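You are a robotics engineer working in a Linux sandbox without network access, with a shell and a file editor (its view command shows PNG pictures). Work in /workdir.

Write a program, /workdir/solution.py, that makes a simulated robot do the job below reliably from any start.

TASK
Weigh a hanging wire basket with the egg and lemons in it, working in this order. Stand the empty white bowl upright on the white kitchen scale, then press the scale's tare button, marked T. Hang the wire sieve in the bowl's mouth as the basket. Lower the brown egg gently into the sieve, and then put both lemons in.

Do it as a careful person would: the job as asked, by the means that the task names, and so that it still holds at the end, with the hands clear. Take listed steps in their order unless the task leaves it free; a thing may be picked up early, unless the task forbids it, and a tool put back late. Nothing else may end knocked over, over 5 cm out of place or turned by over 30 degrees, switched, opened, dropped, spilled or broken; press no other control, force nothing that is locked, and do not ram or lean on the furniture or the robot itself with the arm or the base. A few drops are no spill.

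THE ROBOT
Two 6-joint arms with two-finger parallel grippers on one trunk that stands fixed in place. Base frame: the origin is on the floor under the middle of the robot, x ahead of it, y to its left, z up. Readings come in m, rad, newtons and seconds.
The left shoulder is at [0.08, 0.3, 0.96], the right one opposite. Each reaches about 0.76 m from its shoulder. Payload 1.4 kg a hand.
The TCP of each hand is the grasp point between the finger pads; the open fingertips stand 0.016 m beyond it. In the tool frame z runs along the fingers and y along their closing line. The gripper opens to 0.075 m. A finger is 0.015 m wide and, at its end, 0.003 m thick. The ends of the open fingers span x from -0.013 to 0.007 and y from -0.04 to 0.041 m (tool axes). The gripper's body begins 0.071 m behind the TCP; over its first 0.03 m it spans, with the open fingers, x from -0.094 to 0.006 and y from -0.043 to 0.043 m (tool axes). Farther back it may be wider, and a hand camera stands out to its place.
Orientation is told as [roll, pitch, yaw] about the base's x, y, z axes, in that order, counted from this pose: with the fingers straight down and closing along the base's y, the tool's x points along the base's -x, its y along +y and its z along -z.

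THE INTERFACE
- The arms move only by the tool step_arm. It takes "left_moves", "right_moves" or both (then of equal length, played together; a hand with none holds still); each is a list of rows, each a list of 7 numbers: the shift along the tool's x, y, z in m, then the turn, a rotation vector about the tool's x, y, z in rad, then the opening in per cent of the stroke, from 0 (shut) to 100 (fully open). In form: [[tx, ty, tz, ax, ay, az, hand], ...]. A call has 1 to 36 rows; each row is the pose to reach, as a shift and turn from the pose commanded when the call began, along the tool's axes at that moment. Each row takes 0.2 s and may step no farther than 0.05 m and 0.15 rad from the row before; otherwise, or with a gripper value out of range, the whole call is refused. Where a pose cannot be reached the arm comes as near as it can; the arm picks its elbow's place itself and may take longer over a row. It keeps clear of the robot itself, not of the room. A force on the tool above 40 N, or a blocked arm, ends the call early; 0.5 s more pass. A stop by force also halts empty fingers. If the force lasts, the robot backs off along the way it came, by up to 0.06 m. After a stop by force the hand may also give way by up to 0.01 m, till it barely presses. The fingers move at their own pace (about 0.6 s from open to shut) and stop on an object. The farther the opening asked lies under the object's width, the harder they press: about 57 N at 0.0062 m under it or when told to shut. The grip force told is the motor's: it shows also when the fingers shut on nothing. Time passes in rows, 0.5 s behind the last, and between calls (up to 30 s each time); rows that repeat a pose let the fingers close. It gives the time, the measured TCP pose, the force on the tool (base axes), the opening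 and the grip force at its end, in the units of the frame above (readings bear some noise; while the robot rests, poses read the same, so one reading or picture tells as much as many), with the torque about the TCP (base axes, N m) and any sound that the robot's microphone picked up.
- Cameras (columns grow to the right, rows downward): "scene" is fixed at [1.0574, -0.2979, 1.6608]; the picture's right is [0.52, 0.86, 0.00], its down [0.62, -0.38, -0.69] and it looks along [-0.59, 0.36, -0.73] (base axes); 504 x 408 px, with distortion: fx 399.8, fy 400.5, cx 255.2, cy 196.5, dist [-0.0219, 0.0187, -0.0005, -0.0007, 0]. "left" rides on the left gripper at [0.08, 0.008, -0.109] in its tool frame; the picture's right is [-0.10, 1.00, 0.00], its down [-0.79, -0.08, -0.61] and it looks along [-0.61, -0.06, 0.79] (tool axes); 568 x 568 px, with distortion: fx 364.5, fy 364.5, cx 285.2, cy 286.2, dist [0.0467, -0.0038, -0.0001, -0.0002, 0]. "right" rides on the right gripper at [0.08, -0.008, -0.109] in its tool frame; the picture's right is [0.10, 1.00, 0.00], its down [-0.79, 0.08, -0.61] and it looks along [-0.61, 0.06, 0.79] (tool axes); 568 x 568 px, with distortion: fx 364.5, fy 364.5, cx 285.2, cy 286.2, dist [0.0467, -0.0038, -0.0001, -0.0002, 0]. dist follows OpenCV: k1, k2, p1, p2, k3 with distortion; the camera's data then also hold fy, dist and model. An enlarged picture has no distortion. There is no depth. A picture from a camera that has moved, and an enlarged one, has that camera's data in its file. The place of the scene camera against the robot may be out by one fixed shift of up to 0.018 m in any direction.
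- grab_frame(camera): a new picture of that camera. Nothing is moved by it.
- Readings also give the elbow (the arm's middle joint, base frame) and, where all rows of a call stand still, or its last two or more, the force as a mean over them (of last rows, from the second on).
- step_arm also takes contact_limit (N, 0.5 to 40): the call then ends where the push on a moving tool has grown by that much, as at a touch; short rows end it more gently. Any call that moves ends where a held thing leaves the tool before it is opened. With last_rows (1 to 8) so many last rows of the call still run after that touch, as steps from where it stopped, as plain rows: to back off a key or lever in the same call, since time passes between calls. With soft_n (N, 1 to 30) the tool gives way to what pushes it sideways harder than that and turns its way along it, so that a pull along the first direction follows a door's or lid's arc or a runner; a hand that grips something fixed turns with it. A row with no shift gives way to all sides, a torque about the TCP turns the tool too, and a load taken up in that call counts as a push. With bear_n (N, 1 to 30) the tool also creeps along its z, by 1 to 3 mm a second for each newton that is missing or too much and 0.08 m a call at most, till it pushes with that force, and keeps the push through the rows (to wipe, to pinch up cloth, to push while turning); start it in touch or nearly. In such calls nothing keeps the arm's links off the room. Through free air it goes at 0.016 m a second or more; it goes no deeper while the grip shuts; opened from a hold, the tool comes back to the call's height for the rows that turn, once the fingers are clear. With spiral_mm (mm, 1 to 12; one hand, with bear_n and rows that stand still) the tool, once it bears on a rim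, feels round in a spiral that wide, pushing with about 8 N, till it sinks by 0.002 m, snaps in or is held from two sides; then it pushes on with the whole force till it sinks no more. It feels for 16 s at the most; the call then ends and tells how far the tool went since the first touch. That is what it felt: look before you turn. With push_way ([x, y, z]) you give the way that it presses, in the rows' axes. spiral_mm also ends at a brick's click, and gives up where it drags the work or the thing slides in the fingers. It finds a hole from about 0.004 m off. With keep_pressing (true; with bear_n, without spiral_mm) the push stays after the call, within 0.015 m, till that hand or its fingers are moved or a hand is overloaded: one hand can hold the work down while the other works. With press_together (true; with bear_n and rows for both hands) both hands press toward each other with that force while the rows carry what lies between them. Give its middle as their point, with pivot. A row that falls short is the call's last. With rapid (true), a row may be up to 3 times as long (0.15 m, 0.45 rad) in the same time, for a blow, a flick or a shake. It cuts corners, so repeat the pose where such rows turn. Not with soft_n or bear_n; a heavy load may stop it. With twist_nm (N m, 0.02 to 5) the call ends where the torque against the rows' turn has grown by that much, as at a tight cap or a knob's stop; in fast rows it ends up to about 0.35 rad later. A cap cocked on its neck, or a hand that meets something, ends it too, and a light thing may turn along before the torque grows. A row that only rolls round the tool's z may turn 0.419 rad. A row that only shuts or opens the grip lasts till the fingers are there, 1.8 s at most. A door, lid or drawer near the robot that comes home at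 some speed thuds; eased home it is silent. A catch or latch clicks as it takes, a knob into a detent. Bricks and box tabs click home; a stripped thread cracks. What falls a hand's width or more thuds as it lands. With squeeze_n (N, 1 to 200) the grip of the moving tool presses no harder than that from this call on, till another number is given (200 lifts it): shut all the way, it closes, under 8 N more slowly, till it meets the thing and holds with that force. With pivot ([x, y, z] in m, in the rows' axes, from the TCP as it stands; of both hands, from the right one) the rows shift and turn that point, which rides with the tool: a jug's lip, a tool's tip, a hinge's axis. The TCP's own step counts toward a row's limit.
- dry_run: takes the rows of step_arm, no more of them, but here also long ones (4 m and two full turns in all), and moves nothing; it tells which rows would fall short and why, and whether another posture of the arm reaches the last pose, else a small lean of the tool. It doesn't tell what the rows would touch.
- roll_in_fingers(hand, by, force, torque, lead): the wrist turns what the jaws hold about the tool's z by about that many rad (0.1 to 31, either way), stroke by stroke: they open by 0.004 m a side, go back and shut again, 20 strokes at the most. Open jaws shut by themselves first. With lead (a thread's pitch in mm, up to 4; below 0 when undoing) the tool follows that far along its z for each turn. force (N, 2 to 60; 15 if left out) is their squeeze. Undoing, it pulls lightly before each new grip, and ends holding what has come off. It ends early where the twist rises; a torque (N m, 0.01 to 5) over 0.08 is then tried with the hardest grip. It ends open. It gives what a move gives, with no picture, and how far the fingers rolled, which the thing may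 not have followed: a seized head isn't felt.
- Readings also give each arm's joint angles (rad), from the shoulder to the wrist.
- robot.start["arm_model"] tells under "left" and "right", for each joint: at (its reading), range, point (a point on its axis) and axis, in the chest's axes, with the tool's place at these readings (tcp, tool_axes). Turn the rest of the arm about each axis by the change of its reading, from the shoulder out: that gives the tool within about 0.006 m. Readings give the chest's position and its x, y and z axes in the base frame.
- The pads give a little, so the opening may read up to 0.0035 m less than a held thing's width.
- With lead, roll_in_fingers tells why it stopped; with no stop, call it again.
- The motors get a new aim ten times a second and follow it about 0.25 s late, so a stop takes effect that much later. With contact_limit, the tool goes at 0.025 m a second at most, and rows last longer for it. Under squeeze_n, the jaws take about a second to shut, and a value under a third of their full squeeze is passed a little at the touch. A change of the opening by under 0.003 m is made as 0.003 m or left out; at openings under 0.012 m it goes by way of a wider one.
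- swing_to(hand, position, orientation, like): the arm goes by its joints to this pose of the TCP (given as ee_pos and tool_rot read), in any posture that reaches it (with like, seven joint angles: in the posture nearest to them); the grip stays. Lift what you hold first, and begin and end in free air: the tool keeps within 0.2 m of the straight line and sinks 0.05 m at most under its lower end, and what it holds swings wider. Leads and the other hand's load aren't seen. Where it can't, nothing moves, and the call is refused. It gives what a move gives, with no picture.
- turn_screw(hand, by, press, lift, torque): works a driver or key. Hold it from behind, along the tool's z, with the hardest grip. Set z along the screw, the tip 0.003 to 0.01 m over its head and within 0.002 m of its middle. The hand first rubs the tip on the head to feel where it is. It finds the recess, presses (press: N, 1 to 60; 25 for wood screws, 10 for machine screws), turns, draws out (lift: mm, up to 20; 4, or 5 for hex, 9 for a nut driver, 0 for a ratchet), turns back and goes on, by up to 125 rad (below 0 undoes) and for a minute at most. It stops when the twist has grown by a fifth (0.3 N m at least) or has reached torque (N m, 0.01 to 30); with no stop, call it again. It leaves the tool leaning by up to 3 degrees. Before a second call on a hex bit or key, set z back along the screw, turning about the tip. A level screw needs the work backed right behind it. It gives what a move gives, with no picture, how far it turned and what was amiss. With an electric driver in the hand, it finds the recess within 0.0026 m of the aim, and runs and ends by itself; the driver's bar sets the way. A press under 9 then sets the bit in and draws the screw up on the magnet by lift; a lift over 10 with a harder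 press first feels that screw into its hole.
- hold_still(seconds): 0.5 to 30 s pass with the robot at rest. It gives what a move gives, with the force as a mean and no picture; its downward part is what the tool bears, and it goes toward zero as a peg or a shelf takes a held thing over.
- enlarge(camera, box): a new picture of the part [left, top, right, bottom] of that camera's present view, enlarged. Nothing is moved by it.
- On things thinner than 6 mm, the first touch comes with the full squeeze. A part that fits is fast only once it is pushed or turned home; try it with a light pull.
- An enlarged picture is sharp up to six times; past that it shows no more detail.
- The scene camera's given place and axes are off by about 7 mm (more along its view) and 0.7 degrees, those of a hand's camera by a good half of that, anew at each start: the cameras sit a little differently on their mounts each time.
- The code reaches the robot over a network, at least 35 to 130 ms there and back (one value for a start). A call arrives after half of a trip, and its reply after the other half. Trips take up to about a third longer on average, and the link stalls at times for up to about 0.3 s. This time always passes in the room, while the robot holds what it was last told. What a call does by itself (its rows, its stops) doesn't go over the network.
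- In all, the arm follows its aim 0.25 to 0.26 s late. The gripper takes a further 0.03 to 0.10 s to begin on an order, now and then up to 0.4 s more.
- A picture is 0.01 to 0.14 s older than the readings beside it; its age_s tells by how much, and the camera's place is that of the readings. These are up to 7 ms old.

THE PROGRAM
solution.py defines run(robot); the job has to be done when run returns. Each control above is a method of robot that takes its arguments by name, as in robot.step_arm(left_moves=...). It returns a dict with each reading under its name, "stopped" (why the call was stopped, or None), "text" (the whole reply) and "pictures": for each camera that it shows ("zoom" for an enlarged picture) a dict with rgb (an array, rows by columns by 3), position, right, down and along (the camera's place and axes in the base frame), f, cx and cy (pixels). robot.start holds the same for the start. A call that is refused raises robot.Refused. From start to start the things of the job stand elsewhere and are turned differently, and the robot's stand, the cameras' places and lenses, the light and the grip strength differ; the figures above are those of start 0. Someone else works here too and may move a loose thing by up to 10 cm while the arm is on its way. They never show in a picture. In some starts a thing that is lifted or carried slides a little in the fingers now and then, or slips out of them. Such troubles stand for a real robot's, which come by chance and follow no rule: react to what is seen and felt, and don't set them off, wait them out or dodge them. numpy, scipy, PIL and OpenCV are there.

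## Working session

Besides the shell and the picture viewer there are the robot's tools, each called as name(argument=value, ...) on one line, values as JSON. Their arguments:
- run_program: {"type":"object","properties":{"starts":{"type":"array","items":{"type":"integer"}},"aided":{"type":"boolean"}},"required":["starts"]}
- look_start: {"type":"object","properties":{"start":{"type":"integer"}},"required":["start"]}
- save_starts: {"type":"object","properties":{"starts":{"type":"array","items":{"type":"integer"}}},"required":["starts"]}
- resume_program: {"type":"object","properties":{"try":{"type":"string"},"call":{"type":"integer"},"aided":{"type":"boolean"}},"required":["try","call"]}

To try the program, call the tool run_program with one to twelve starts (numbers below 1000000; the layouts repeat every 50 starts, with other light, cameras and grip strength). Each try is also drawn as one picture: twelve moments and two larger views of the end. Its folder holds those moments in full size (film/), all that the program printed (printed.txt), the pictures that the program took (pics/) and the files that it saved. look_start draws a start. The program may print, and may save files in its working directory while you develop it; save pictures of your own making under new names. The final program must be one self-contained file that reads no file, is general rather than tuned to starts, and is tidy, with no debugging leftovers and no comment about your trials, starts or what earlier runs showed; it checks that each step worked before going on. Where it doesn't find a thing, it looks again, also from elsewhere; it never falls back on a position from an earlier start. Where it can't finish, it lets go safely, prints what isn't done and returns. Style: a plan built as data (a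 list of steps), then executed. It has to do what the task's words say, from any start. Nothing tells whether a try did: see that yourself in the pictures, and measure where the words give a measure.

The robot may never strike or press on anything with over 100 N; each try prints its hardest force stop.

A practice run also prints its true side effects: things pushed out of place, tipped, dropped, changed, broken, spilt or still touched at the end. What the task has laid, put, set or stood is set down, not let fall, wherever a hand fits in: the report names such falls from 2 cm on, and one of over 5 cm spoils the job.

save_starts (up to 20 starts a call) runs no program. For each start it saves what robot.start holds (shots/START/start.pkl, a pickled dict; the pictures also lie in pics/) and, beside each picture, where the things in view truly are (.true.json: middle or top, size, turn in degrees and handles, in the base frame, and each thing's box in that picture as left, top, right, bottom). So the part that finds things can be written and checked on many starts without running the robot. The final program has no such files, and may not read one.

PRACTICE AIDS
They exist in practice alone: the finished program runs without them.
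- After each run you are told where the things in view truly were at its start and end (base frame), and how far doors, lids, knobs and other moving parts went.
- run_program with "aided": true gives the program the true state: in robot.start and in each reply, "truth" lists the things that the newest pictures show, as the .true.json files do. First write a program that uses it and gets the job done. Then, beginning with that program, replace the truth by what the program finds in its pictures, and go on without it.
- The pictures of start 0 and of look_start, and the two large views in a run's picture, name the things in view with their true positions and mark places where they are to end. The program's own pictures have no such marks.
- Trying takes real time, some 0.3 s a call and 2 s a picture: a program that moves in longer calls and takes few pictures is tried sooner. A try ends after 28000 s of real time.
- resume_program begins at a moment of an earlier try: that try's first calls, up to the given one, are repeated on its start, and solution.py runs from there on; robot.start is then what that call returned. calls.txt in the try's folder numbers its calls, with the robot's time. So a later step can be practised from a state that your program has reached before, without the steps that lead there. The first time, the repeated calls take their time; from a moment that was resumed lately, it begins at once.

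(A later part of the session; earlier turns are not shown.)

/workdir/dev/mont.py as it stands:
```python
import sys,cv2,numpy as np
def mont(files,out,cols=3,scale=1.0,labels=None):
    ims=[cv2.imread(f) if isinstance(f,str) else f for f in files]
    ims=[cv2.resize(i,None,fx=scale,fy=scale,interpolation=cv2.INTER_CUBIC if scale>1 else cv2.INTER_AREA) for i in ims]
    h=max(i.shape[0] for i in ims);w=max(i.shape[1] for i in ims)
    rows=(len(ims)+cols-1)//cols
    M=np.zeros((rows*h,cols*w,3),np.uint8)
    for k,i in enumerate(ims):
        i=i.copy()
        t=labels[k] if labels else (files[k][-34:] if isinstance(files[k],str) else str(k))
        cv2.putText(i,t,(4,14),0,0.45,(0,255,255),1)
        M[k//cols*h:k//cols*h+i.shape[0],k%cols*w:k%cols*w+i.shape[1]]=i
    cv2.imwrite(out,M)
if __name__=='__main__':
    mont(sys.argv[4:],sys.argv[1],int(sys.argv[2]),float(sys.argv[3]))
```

View /workdir/view/a.png

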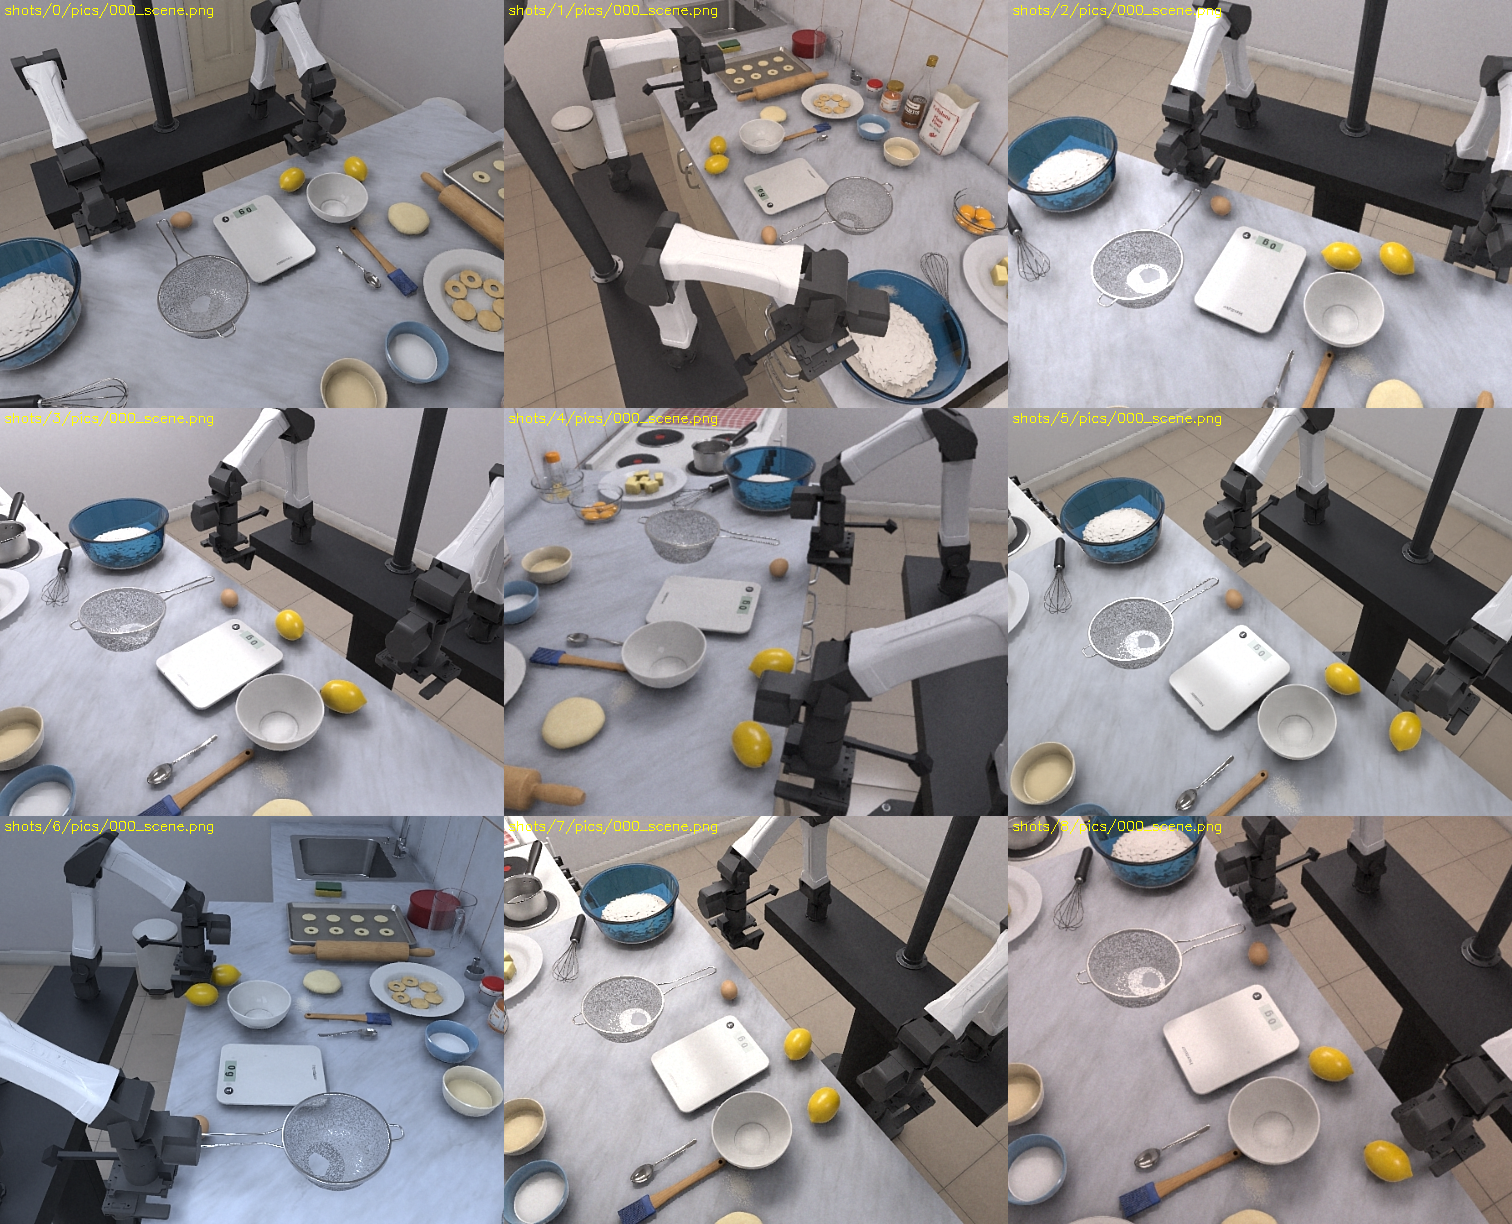

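View /workdir/view/b.png

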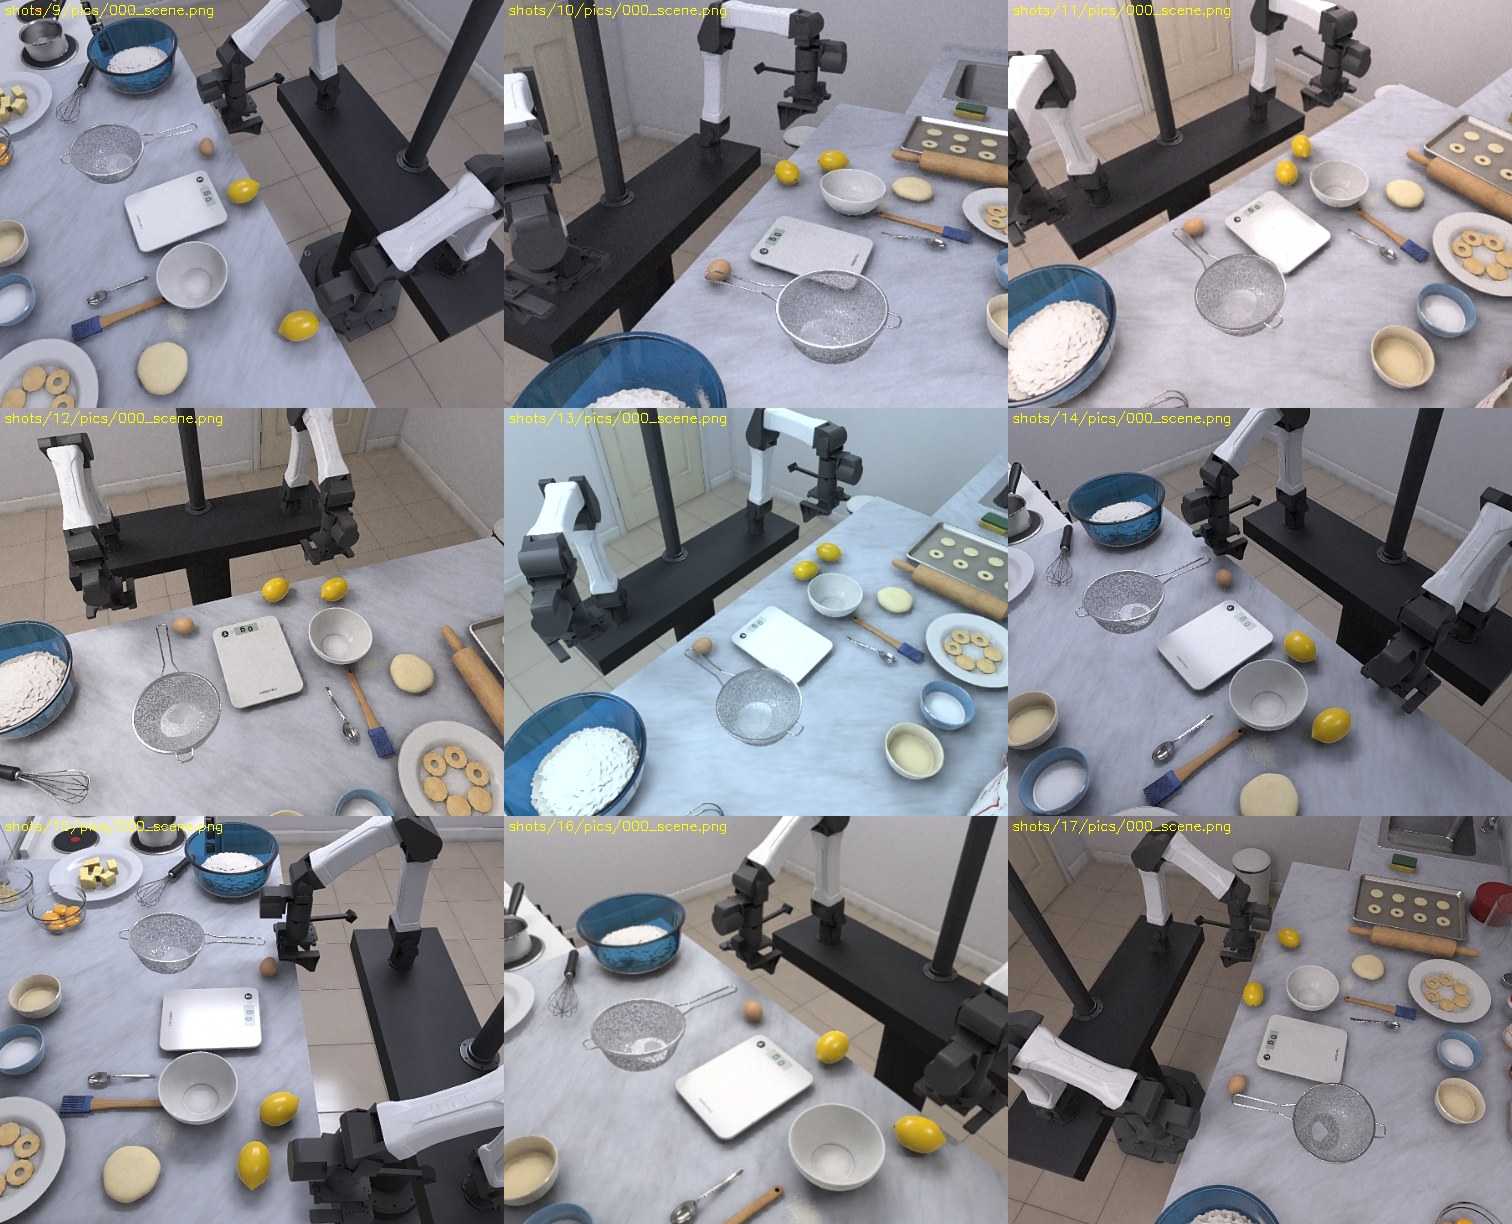

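```bash
cd /workdir; cat > dev/lib.py <<'E'
import numpy as np, cv2, json, pickle
from scipy.spatial.transform import Rotation as Rot
R0=np.diag([-1.,1.,-1.])
def rv(v): return Rot.from_rotvec(np.asarray(v,float)).as_matrix()
def logR(R): return Rot.from_matrix(R).as_rotvec()
def rpy2R(a): return Rot.from_euler('xyz',a).as_matrix()@R0
def R2rpy(R): return Rot.from_matrix(R@R0.T).as_euler('xyz')
def toolR(head,tilt,roll):
    "head: azimuth of lean, tilt: lean from the vertical, roll about fingers (deg)"
    h,t,r=np.radians([head,tilt,roll])
    return rv([0,0,h])@rv([0,-t,0])@rv([0,0,r])@R0
J=[0,1,3,4,5,6]
class Kin:
    def __init__(s,start,side):
        m=start['arm_model'][side]
        s.q0=np.array(m['at'])[J]; s.lim=np.array(m['range'])[J]
        c=np.array(start['chest position'])
        s.pt=np.array(m['point'])[J]+c; s.ax=np.array(m['axis'])[J]; s.ax/=np.linalg.norm(s.ax,axis=1)[:,None]
        s.p0=np.array(m['tcp'])+c
        u,_,vt=np.linalg.svd(np.array(m['tool_axes']).T); s.R0=u@vt
    def fk(s,q,full=False):
        R=np.eye(3);t=np.zeros(3);P=[];A=[]
        for i in range(6):
            P.append(R@s.pt[i]+t);A.append(R@s.ax[i])
            Ri=cv2.Rodrigues(s.ax[i]*(q[i]-s.q0[i]))[0]
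            t=t+R@(s.pt[i]-Ri@s.pt[i]);R=R@Ri
        p=R@s.p0+t;R=R@s.R0
        return (p,R,np.array(P),np.array(A)) if full else (p,R)
    def ik(s,p,R,q=None,n=60):
        q=s.q0.copy() if q is None else np.array(q,float)
        for _ in range(n):
            pp,RR,P,A=s.fk(q,True)
            e=np.r_[p-pp,0.3*cv2.Rodrigues(R@RR.T)[0].ravel()]
            if np.linalg.norm(e)<1e-4: break
            Jm=np.r_[np.cross(A,pp-P).T,0.3*A.T]
            dq=Jm.T@np.linalg.solve(Jm@Jm.T+1e-4*np.eye(6),e)
            dq*=min(1,0.4/np.abs(dq).max())
            q=np.clip(q+dq,s.lim[:,0],s.lim[:,1])
        return q,np.linalg.norm(e)
def show(r,keys=None):
    print(r['text'])
class Arm:
    def __init__(s,robot,side):
        s.r=robot;s.side=side;s.last=robot.start
        s.p=np.array(robot.start[side+'_ee_pos']);s.R=rpy2R(robot.start[side+'_tool_rot']);s.g=100
        s.kin=Kin(robot.start,side)
    def rows(s,p,R,g,step=0.04,rstep=0.13,hold=0):
        d=s.R.T@(p-s.p);w=logR(s.R.T@R)
        n=max(1,int(np.ceil(max(np.linalg.norm(d)/step,np.linalg.norm(w)/rstep))))
        rows=[[*map(float,d*k/n),*map(float,w*k/n),float(g)] for k in range(1,n+1)]
        return rows+[rows[-1]]*hold
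    def go(s,p=None,R=None,g=None,step=0.04,hold=0,**kw):
        p=s.p if p is None else np.array(p,float);R=s.R if R is None else R;g=s.g if g is None else g
        s.last=s.r.step_arm(**{s.side+'_moves':s.rows(p,R,g,step,hold=hold)},**kw)
        s.p,s.R,s.g=p,R,g
        return s.last
    def meas(s,r=None):
        r=r or s.last
        return np.array(r[s.side+'_ee_pos']),rpy2R(r[s.side+'_tool_rot'])
    def rep(s,tag=''):
        p,R=s.meas();r=s.last
        print(tag,s.side,'t',r['t'],'cmd',s.p.round(4),'err mm',((p-s.p)*1000).round(1),'rot',np.degrees(logR(R@s.R.T)).round(1),'F',r[s.side+'_contact_force'],'w',r[s.side+'_grip_width'],r[s.side+'_finger_force'],r['stopped'],'q',r[s.side+'_joint angles'])
def proj(pic,P):
    P=np.atleast_2d(P)-pic['position']
    c=P@np.array([pic['right'],pic['down'],pic['along']]).T
    x,y=c[:,0]/c[:,2],c[:,1]/c[:,2]
    d=pic.get('dist')
    if d is not None:
        k1,k2,p1,p2,k3=d;r2=x*x+y*y;g=1+k1*r2+k2*r2*r2+k3*r2**3
        x,y=x*g+2*p1*x*y+p2*(r2+2*x*x),y*g+p1*(r2+2*y*y)+2*p2*x*y
    return np.c_[pic['f']*x+pic['cx'],pic.get('fy',pic['f'])*y+pic['cy']]
E
cat > solution.py <<'E'
import sys; sys.path.insert(0,'/workdir/dev')
from lib import *
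import time,os
def run(robot):
    print(os.getcwd())
    S=robot.start; sc=S['pictures']['scene']
    T={t['name']:t for t in S['truth']} if isinstance(S['truth'],list) else S['truth']
    print(type(S['truth']),list(T))
    def zoom(P,half):
        u,v=proj(sc,np.array(P))[0]
        t=time.time()
        r=robot.enlarge(camera='scene',box=[int(u-half),int(v-half),int(u+half),int(v+half)])
        z=r['pictures']['zoom'];print(time.time()-t,r.get('t'),{a:(b if a!='rgb' else b.shape) for a,b in z.items()},list(r))
        return r
    r=zoom(T['sieve']['centre'],90);print(r['text'])
    zoom(T['kitchen scale']['centre'],60)
    zoom(T['cereal bowl']['centre'],50)
    zoom([0.3,-0.3,0.98],90)
    L=Arm(robot,'left');R=Arm(robot,'right')
    t=time.time()
    r=R.go([0.3,-0.3,1.1]);print(time.time()-t,list(r),list(r['pictures']));print(r['text']);R.rep()
    L.go([0.3,0.3,1.1]);L.rep()
    R.go([0.42,-0.2,1.12],toolR(15,10,0));R.rep()
    robot.grab_frame(camera='right')
    L.go([0.42,0.2,1.12],toolR(-15,10,0));L.rep()
    robot.grab_frame(camera='left')
    R.go([0.45,-0.2,1.08],toolR(15,30,90));R.rep()
    robot.grab_frame(camera='right')
    zoom([0.4,-0.2,1.15],100)
    R.go([0.45,-0.2,1.08],toolR(15,30,-90));R.rep()
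    robot.grab_frame(camera='right')
    zoom([0.4,-0.2,1.15],100)
E
```

```text
(no output)
```

run_program(starts=[0], aided=true)

```text
start 0: the program crashed; ended at 0 s after 4 calls; force stops 0; side effects: none; picture: runs/002_start0/film.png
truly, at the start (base frame, m): cereal bowl middle [0.58, 0.21, 0.934], turned -180.0 degrees; kitchen scale pan top [0.578, 0.01, 0.918], turned -90.0 degrees; kitchen scale tare button middle [0.474, -0.045, 0.919], slid to -0.0 (shut 0.0, open 0.002); sieve middle [0.6, -0.19, 0.946], turned -180.0 degrees; egg middle [0.42, -0.14, 0.92], turned -22.0 degrees; lemon middle [0.449, 0.17, 0.928]; lemon middle [0.506, 0.342, 0.929]; glass mixing bowl middle [0.5, -0.51, 0.959], turned -90.0 degrees; top baking unit drawer middle [0.584, -0.338, 0.771], slid to 0.0 (shut 0.0, open 0.475); second baking unit drawer middle [0.584, -0.338, 0.629], slid to 0.0 (shut 0.0, open 0.475); kitchen scale middle [0.56, 0.01, 0.909], turned -90.0 degrees; biscuit dough middle [0.7, 0.35, 0.912]; right baking cupboard door middle [0.386, 0.184, 0.506], turned to 0.0 degrees (shut 0.0, open 108.0); whisk middle [0.689, -0.502, 0.922], turned 62.0 degrees
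truly, at the end (base frame, m): cereal bowl middle [0.58, 0.21, 0.934], turned -180.0 degrees; kitchen scale pan top [0.578, 0.01, 0.918], turned -90.0 degrees; kitchen scale tare button middle [0.474, -0.045, 0.919], slid to -0.0 (shut 0.0, open 0.002); sieve middle [0.6, -0.19, 0.946], turned -180.0 degrees; egg middle [0.42, -0.14, 0.92], turned -22.0 degrees; lemon middle [0.449, 0.17, 0.928]; lemon middle [0.506, 0.342, 0.929]; glass mixing bowl middle [0.5, -0.51, 0.959], turned -90.0 degrees; top baking unit drawer middle [0.584, -0.338, 0.771], slid to 0.0 (shut 0.0, open 0.475); second baking unit drawer middle [0.584, -0.338, 0.629], slid to 0.0 (shut 0.0, open 0.475); kitchen scale middle [0.56, 0.01, 0.909], turned -90.0 degrees; biscuit dough middle [0.7, 0.35, 0.912]; right baking cupboard door middle [0.386, 0.184, 0.506], turned to 0.0 degrees (shut 0.0, open 108.0); whisk middle [0.689, -0.502, 0.922], turned 62.0 degrees
truly, parts that move: kitchen scale tare button slides from 0 (shut) to 2 (open) mm: -0 at the start, -0 to -0 on the way, -0 at the end; top baking unit drawer slides from 0 (shut) to 475 (open) mm: 0 at the start, 0 to 0 on the way, 0 at the end; second baking unit drawer slides from 0 (shut) to 475 (open) mm: 0 at the start, 0 to 0 on the way, 0 at the end; right baking cupboard door turns from 0 (shut) to 108 (open) degrees: 0 at the start, 0 to 0 on the way, 0 at the end
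/workdir/runs/002_start0
<class 'list'> ['cereal bowl', 'kitchen scale pan', 'kitchen scale tare button', 'sieve', 'egg', 'lemon', 'glass mixing bowl', 'top baking unit drawer', 'second baking unit drawer', 'kitchen scale', 'biscuit dough', 'right baking cupboard door', 'whisk']
0.4278120994567871 None {'position': array([ 1.0574, -0.2979,  1.6608]), 'right': array([0.518 , 0.8554, 0.    ]), 'down': array([ 0.6224, -0.3769, -0.686 ]), 'along': array([-0.5867,  0.3553, -0.7276]), 'f': 903.8, 'cx': 411.3, 'cy': 23.6, 'age_s': 0.046, 'rgb': (408, 504, 3)} ['stopped', 'text', '2.26 times; it has an f, cx and cy of its own', 'truth', 'pictures']
2.26 times; it has an f, cx and cy of its own
0.30803632736206055 None {'position': array([ 1.0574, -0.2979,  1.6608]), 'right': array([0.518 , 0.8554, 0.    ]), 'down': array([ 0.6224, -0.3769, -0.686 ]), 'along': array([-0.5867,  0.3553, -0.7276]), 'f': 1360.0, 'cx': 245.6, 'cy': 76.5, 'age_s': 0.049, 'rgb': (408, 504, 3)} ['stopped', 'text', '3.40 times; it has an f, cx and cy of its own', 'truth', 'pictures']
0.3002645969390869 None {'position': array([ 1.0574, -0.2979,  1.6608]), 'right': array([0.518 , 0.8554, 0.    ]), 'down': array([ 0.6224, -0.3769, -0.686 ]), 'along': array([-0.5867,  0.3553, -0.7276]), 'f': 1631.5, 'cx': -54.2, 'cy': 189.7, 'age_s': 0.02, 'rgb': (408, 504, 3)} ['stopped', 'text', '4.08 times; it has an f, cx and cy of its own', 'truth', 'pictures']
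Traceback (most recent call last):
  File "solution.py", line 18, in run
    zoom([0.3,-0.3,0.98],90)
    ~~~~^^^^^^^^^^^^^^^^^^^^
  File "solution.py", line 12, in zoom
    r=robot.enlarge(camera='scene',box=[int(u-half),int(v-half),int(u+half),int(v+half)])
Refused: -2 is not a number from 0 to 504
```

```bash
cd /workdir; sed -i 's/box=\[int(u-half),int(v-half),int(u+half),int(v+half)\]/box=[max(0,int(u-half)),max(0,int(v-half)),min(504,int(u+half)),min(408,int(v+half))]/; s/z=r\[.pictures.\]\[.zoom.\];print.*$/pass/' solution.py; ls -R runs/002_start0 | head -30
```

```text
runs/002_start0:
calls.txt
film
film.png
pics
printed.txt
solution.py

runs/002_start0/film:
00_0s.png
01_0s.png
02_0s.png
03_0s.png
04_0s.png
05_0s.png
06_0s.png
07_0s.png
08_0s.png
09_0s.png
10_0s.png
11_0s.png

runs/002_start0/pics:
000_left.json
000_left.png
000_right.json
000_right.png
000_scene.json
000_scene.png
001_zoom.json
```

run_program(starts=[0], aided=true)

```text
start 0: the program ran to its end; ended at 15 s after 16 calls; force stops 0; side effects: none; picture: runs/003_start0/film.png
truly, at the start (base frame, m): cereal bowl middle [0.58, 0.21, 0.934], turned -180.0 degrees; kitchen scale pan top [0.578, 0.01, 0.918], turned -90.0 degrees; kitchen scale tare button middle [0.474, -0.045, 0.919], slid to -0.0 (shut 0.0, open 0.002); sieve middle [0.6, -0.19, 0.946], turned -180.0 degrees; egg middle [0.42, -0.14, 0.92], turned -22.0 degrees; lemon middle [0.449, 0.17, 0.928]; lemon middle [0.506, 0.342, 0.929]; glass mixing bowl middle [0.5, -0.51, 0.959], turned -90.0 degrees; top baking unit drawer middle [0.584, -0.338, 0.771], slid to 0.0 (shut 0.0, open 0.475); second baking unit drawer middle [0.584, -0.338, 0.629], slid to 0.0 (shut 0.0, open 0.475);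 kitchen scale middle [0.56, 0.01, 0.909], turned -90.0 degrees; biscuit dough middle [0.7, 0.35, 0.912]; right baking cupboard door middle [0.386, 0.184, 0.506], turned to 0.0 degrees (shut 0.0, open 108.0); whisk middle [0.689, -0.502, 0.922], turned 62.0 degrees
truly, at the end (base frame, m): cereal bowl middle [0.58, 0.21, 0.934], turned -180.0 degrees; kitchen scale pan top [0.578, 0.01, 0.918], turned -90.0 degrees; kitchen scale tare button middle [0.474, -0.045, 0.919], slid to -0.0 (shut 0.0, open 0.002); sieve middle [0.6, -0.19, 0.946], turned -180.0 degrees; egg middle [0.42, -0.14, 0.92], turned -22.0 degrees; lemon middle [0.449, 0.17, 0.928]; lemon middle [0.506, 0.342, 0.929]; kitchen scale middle [0.56, 0.01, 0.909], turned -90.0 degrees; glass mixing bowl middle [0.5, -0.51, 0.959], turned -90.0 degrees; top baking unit drawer middle [0.584, -0.338, 0.771], slid to 0.0 (shut 0.0, open 0.475); biscuit dough middle [0.7, 0.35, 0.912]; pastry brush middle [0.75, 0.21, 0.906], turned -2.0 degrees; teaspoon middle [0.74, 0.15, 0.907], turned 2.0 degrees; whisk middle [0.689, -0.502, 0.922], turned 62.0 degrees; second baking unit drawer middle [0.584, -0.338, 0.629], slid to 0.0 (shut 0.0, open 0.475)
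truly, parts that move: kitchen scale tare button slides from 0 (shut) to 2 (open) mm: -0 at the start, -0 to -0 on the way, -0 at the end; top baking unit drawer slides from 0 (shut) to 475 (open) mm: 0 at the start, 0 to 0 on the way, 0 at the end; second baking unit drawer slides from 0 (shut) to 475 (open) mm: 0 at the start, 0 to 0 on the way, 0 at the end; right baking cupboard door turns from 0 (shut) to 108 (open) degrees: 0 at the start, 0 to 0 on the way, 0 at the end
2.26 times; it has an f, cx and cy of its own
1.2603836059570312 ['stopped', 'text', 't', 'left_ee_pos', 'left_tool_rot', 'left_contact_force', 'left_wrist_torque', 'left_grip_width', 'left_finger_force', 'left_joint angles', 'left_elbow', 'right_ee_pos', 'right_tool_rot', 'right_contact_force', 'right_wrist_torque', 'right_grip_width', 'right_finger_force', 'right_joint angles', 'right_elbow', 'right hand out of reach, approached as far as the arm can', "right joints allow a turn about the tool's z of", 'chest position', 'chest axes', 'truth', 'pictures'] []
t: 1.9
left_ee_pos: [0.3066, 0.3, 0.885]
left_tool_rot: [-0.009, -0.005, 0.0]
left_contact_force: [-0.2, 0.5, -0.2]
left_wrist_torque: [0.03, 0.04, -0.01]
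left_grip_width: 0.075
left_finger_force: 0.1
left_joint angles: [-0.005, 0.138, 0.0, 2.065, 0.934, 1.562, -0.005]
left_elbow: [0.1158, 0.3002, 1.2219]
right_ee_pos: [0.301, -0.3012, 1.0333]
right_tool_rot: [-0.007, -0.003, 0.0]
right_contact_force: [-3.0, -0.2, -1.7]
right_wrist_torque: [0.0, -0.04, 0.05]
right_grip_width: 0.075
right_finger_force: 0.1
right_joint angles: [0.0, 0.066, 0.0, 1.545, 1.529, 1.578, 0.0]
right_elbow: [0.097, -0.3, 1.223]
right hand out of reach, approached as far as the arm can: row 5 (row 5: joint 4 at its end (1 is at the shoulder); short by 0.03 m and 0.0 rad)
right joints allow a turn about the tool's z of: [1.92, -1.92]
chest position: [0.0001, 0.0001, 0.9599]
chest axes: [[1.0, 0.0, 0.0], [0.0, 1.0, 0.0], [0.0, 0.0, 1.0]]
 right t 1.9 cmd [ 0.3 -0.3  1.1] err mm [  1.   -1.2 -66.7] rot [0. 0. 0.] F [-3.0, -0.2, -1.7] w 0.075 0.1 None q [0.0, 0.066, 0.0, 1.545, 1.529, 1.578, 0.0]
 left t 3.4 cmd [0.3 0.3 1.1] err mm [  1.9  -0.1 -67.2] rot [0.  0.2 0.1] F [-1.4, -1.3, -3.1] w 0.075 0.1 None q [-0.005, 0.068, 0.0, 1.545, 1.527, 1.562, -0.005]
 right t 4.8 cmd [ 0.42 -0.2   1.12] err mm [-29.9 -26.7 -70.6] rot [-0.2  1.7 -4. ] F [-8.0, -1.9, -5.6] w 0.075 0.1 None q [0.215, 0.347, 0.0, 1.121, 1.531, 1.571, 0.023]
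 left t 6.2 cmd [0.42 0.2  1.12] err mm [-29.8  26.4 -70.7] rot [-0.2  1.6  3.9] F [-4.8, 1.4, -3.3] w 0.075 0.2 None q [0.215, 0.342, 0.0, 1.126, 1.525, 1.566, 0.021]
 right t 9.5 cmd [ 0.45 -0.2   1.08] err mm [-30.4 -26.4 -74.7] rot [-0.6  2.  -4.1] F [4.4, 2.2, 2.6] w 0.075 0.1 None q [0.356, -0.049, 0.0, 1.883, 0.827, 1.649, -1.424]
 right t 15.3 cmd [ 0.45 -0.2   1.08] err mm [-30.1 -26.8 -75.2] rot [-0.7  2.3 -3.4] F [0.3, -0.6, -0.4] w 0.075 0.0 None q [0.051, -0.047, 0.0, 1.881, 0.831, 1.503, 1.435]
```

```bash
cd /workdir; ls runs/003_start0/pics/*.png; cat runs/003_start0/calls.txt | cut -c1-150; p=runs/003_start0/pics; python3 dev/mont.py view/a.png 3 1 $p/*zoom.png; python3 dev/mont.py view/b.png 2 1 $(ls $p/*left.png $p/*right.png | grep -v 000_)
```

```text
runs/003_start0/pics/000_left.png
runs/003_start0/pics/000_right.png
runs/003_start0/pics/000_scene.png
runs/003_start0/pics/001_zoom.png
runs/003_start0/pics/002_zoom.png
runs/003_start0/pics/003_zoom.png
runs/003_start0/pics/004_zoom.png
runs/003_start0/pics/008_right.png
runs/003_start0/pics/011_left.png
runs/003_start0/pics/013_right.png
runs/003_start0/pics/014_zoom.png
runs/003_start0/pics/017_right.png
runs/003_start0/pics/018_zoom.png
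1 0.1 s enlarge
2 0.1 s enlarge
3 0.2 s enlarge
4 0.3 s enlarge
5 1.9 s step_arm
6 3.4 s step_arm
7 4.8 s step_arm
8 4.8 s grab_frame
9 6.2 s step_arm
10 6.3 s grab_frame
11 9.5 s step_arm
12 9.6 s grab_frame
13 9.6 s enlarge
14 15.3 s step_arm
15 15.4 s grab_frame
16 15.4 s enlarge
```

View /workdir/view/a.png

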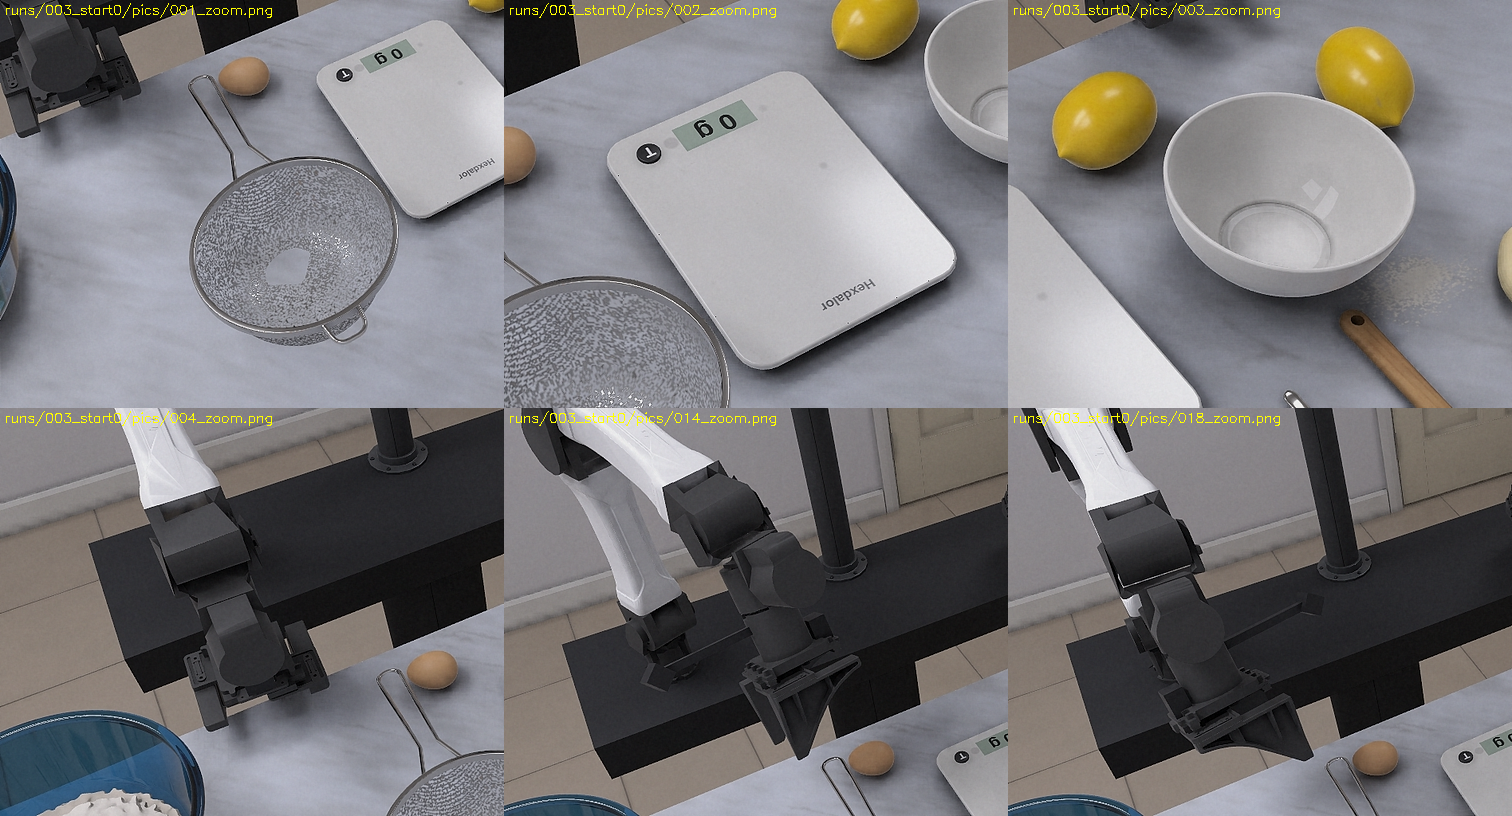

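View /workdir/view/b.png

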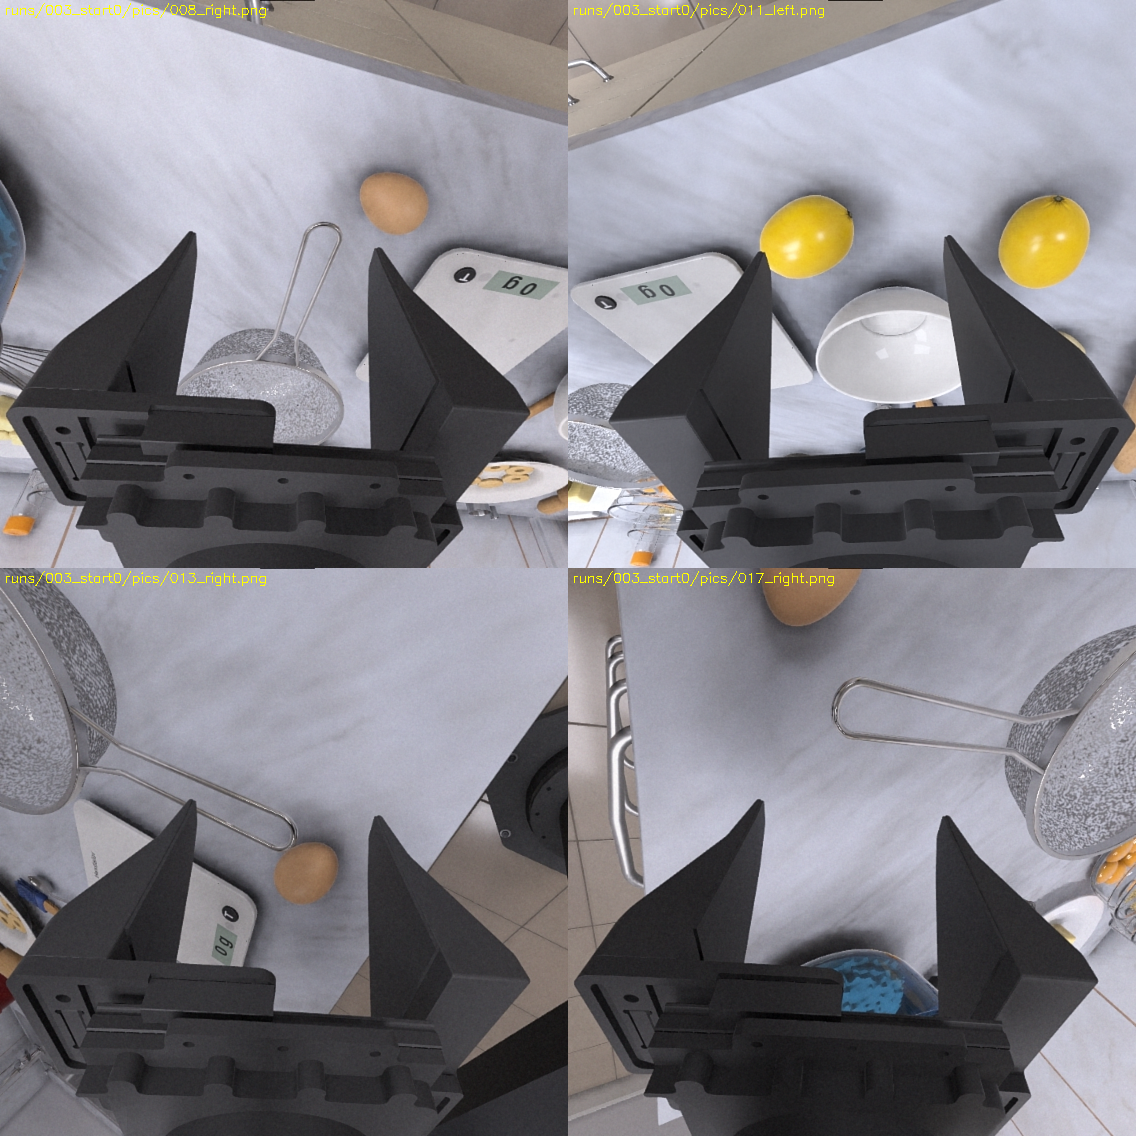

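```bash
cd /workdir; cat >> dev/lib.py <<'E'

def aik(side,p,R):
    "analytic ik, batched; returns q (N,6), stretch margin (m), joint margin (rad)"
    p=np.atleast_2d(p);R=R.reshape(-1,3,3);sg=1 if side=='left' else -1
    W=p-R@np.array([0.0433,0,0.1666])-np.array([0.06,0.3*sg,0.96])
    psi=np.arctan2(W[:,1],W[:,0]);u=np.c_[np.cos(psi),np.sin(psi),0*psi];n=np.c_[-u[:,1],u[:,0],0*psi]
    t=R[:,:,2];f3=np.arctan2((t*u).sum(1),t[:,2])%(2*np.pi);lean=np.arcsin((t*n).sum(1))
    r=np.hypot(W[:,0],W[:,1])-0.02-0.074*np.sin(f3);z=W[:,2]-0.074*np.cos(f3)
    L1,L2=0.264,0.2522;d=np.hypot(r,z)
    el=np.arccos(np.clip((d*d-L1*L1-L2*L2)/(2*L1*L2),-1,1))
    f1=np.arctan2(r,z)-np.arctan2(L2*np.sin(el),L1+L2*np.cos(el))
    a6=-np.cos(f3)[:,None]*u+np.sin(f3)[:,None]*np.array([0,0,1.])
    roll=np.arctan2((a6*R[:,:,1]).sum(1),-(a6*R[:,:,0]).sum(1))
    q=np.c_[-sg*psi,f1,el+0.2403,f3-f1-el-0.2403,np.pi/2+sg*lean,sg*-roll]
    lim=np.array([[-2.58309,3.01942],[-1.53589,2.05949],[0.03491,3.05433],[-1.53589,1.53589],[0.03491,3.10669],[-2.05949,2.05949]])
    return q,L1+L2-d,np.minimum(q-lim[:,0],lim[:,1]-q).min(1)
E
python3 - <<'E'
import sys; sys.path.insert(0,'dev')
from lib import *
S=pickle.load(open('shots/0/start.pkl','rb'))
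rng=np.random.default_rng(0)
for side in('left','right'):
    K=Kin(S,side)
    for i in range(4):
        q=K.q0+rng.uniform(-.5,.5,6)
        p,R=K.fk(q)
        print(q.round(3),(aik(side,p,R)[0][0]-q).round(3))
E
```

```text
[ 0.133 -0.093  1.605  0.451  1.875  0.407] [ 0.001 -0.002  0.004 -0.002  0.001  0.   ]
[ 0.102  0.367  2.108  1.369  1.878 -0.503] [-0.001 -0.002  0.     0.001  0.001 -0.001]
[ 0.353 -0.329  2.294  0.61   1.925  0.036] [-0.    -0.002  0.003 -0.    -0.     0.   ]
[-0.205  0.06   1.593  0.559  1.733  0.142] [ 0.    -0.002  0.004 -0.002  0.     0.   ]
[0.11  0.023 2.562 1.415 1.763 0.146] [ 0.001 -0.003 -0.     0.003 -0.001  0.001]
[ 0.184  0.028  1.7    1.156  1.603 -0.194] [-0.    -0.002  0.003 -0.    -0.    -0.   ]
[-0.019  0.528  2.499  0.792  1.649 -0.182] [-0.    -0.003  0.002  0.001  0.    -0.   ]
[ 0.089 -0.023  1.957  1.324  1.305  0.119] [ 0.    -0.002  0.001  0.001 -0.     0.   ]
```

```bash
cd /workdir; cat >> dev/lib.py <<'E'

def campic(side,p,R):
    sg=1 if side=='left' else -1
    return dict(position=p+R@[0.08,0.008*sg,-0.109],right=R@[-0.1*sg,1,0],down=R@[-0.79,-0.08*sg,-0.61],along=R@[-0.61,-0.06*sg,0.79],f=364.5,cx=285,cy=286)
def path_ok(side,p0,Ra,p1,Rb):
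    w=logR(Ra.T@Rb);ts=np.linspace(0,1,12)
    q,m,j=aik(side,p0+ts[:,None]*(p1-p0),np.array([Ra@rv(w*t) for t in ts]))
    return m[1:].min()>0.01 and j[1:].min()>0.03
E
cat > solution.py <<'E'
import sys; sys.path.insert(0,'/workdir/dev')
from lib import *
import time,os
def run(robot):
    S=robot.start; sc=S['pictures']['scene']
    T={t['name']:t for t in S['truth']}
    pan=np.array(T['kitchen scale pan']['top']);C=pan-[0.018,0,0]
    log=dict(start=S,views=[],zooms=[])
    def zoom(P,half):
        u,v=proj(sc,np.array(P))[0];half=half*sc['f']/np.linalg.norm(P-sc['position'])
        r=robot.enlarge(camera='scene',box=[max(0,int(u-half*1.23)),max(0,int(v-half)),min(504,int(u+half*1.23)),min(408,int(v+half))])
        log['zooms'].append(r['pictures']['zoom'])
    A={s:Arm(robot,s) for s in('left','right')}
    for s,a in A.items():
        sg=1 if s=='left' else -1
        a.go([0.29,0.3*sg,1.02]); a.go([0.28,0.42*sg,1.12],toolR(25*sg,30,0))
    zoom(np.array(T['sieve']['centre']),0.17);zoom(C,0.12);zoom(np.array(T['cereal bowl']['centre']),0.09)
    rng=np.random.default_rng(int(sc['f']*10))
    for s,a in A.items():
        sg=1 if s=='left' else -1
        n=0
        home=(a.p,a.R)
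        a.go([0.36,0.25*sg,1.12],toolR(-5*sg,30,0))
        for k in range(200000):
            p=np.array([rng.uniform(0.36,0.62),rng.uniform(-0.2,0.2),rng.uniform(1.03,1.2)])
            if p[1]*sg<-0.1: continue
            az=np.degrees(np.arctan2(p[1]-0.3*sg,p[0]-0.06))
            R=toolR(az+rng.uniform(-30,30),rng.uniform(0,55),rng.uniform(-100,100))
            c=campic(s,p,R)
            if c['position'][2]<1.06: continue
            Q=C+np.array([[-.11,-.085,0],[-.11,.085,0],[.11,.085,0],[.11,-.085,0]])
            if ((Q-c['position'])@c['along']).min()<0.05: continue
            uv=proj(c,Q)
            if ((uv[:,0]>10)&(uv[:,0]<558)&(uv[:,1]>10)&(uv[:,1]<280)).sum()<3: continue
            if not path_ok(s,a.p,a.R,p,R) or np.linalg.norm(logR(a.R.T@R))>2.2: continue
            r=a.go(p,R,hold=1)
            if any('out of reach' in k for k in r): print('OOR');a.p,a.R=a.meas()
            pic=robot.grab_frame(camera=s)['pictures'][s]
            pm,Rm=a.meas()
            log['views'].append(dict(side=s,pic=pic,r={k:v for k,v in r.items() if k not in('truth','pictures')},cmd=(a.p,a.R)))
            if n<3:a.rep()
            n+=1
            if n>=16:break
        robot.swing_to(hand=s,position=list(home[0]),orientation=list(R2rpy(home[1])))
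    pickle.dump(log,open('log.pkl','wb'))
E
```

```text
(no output)
```

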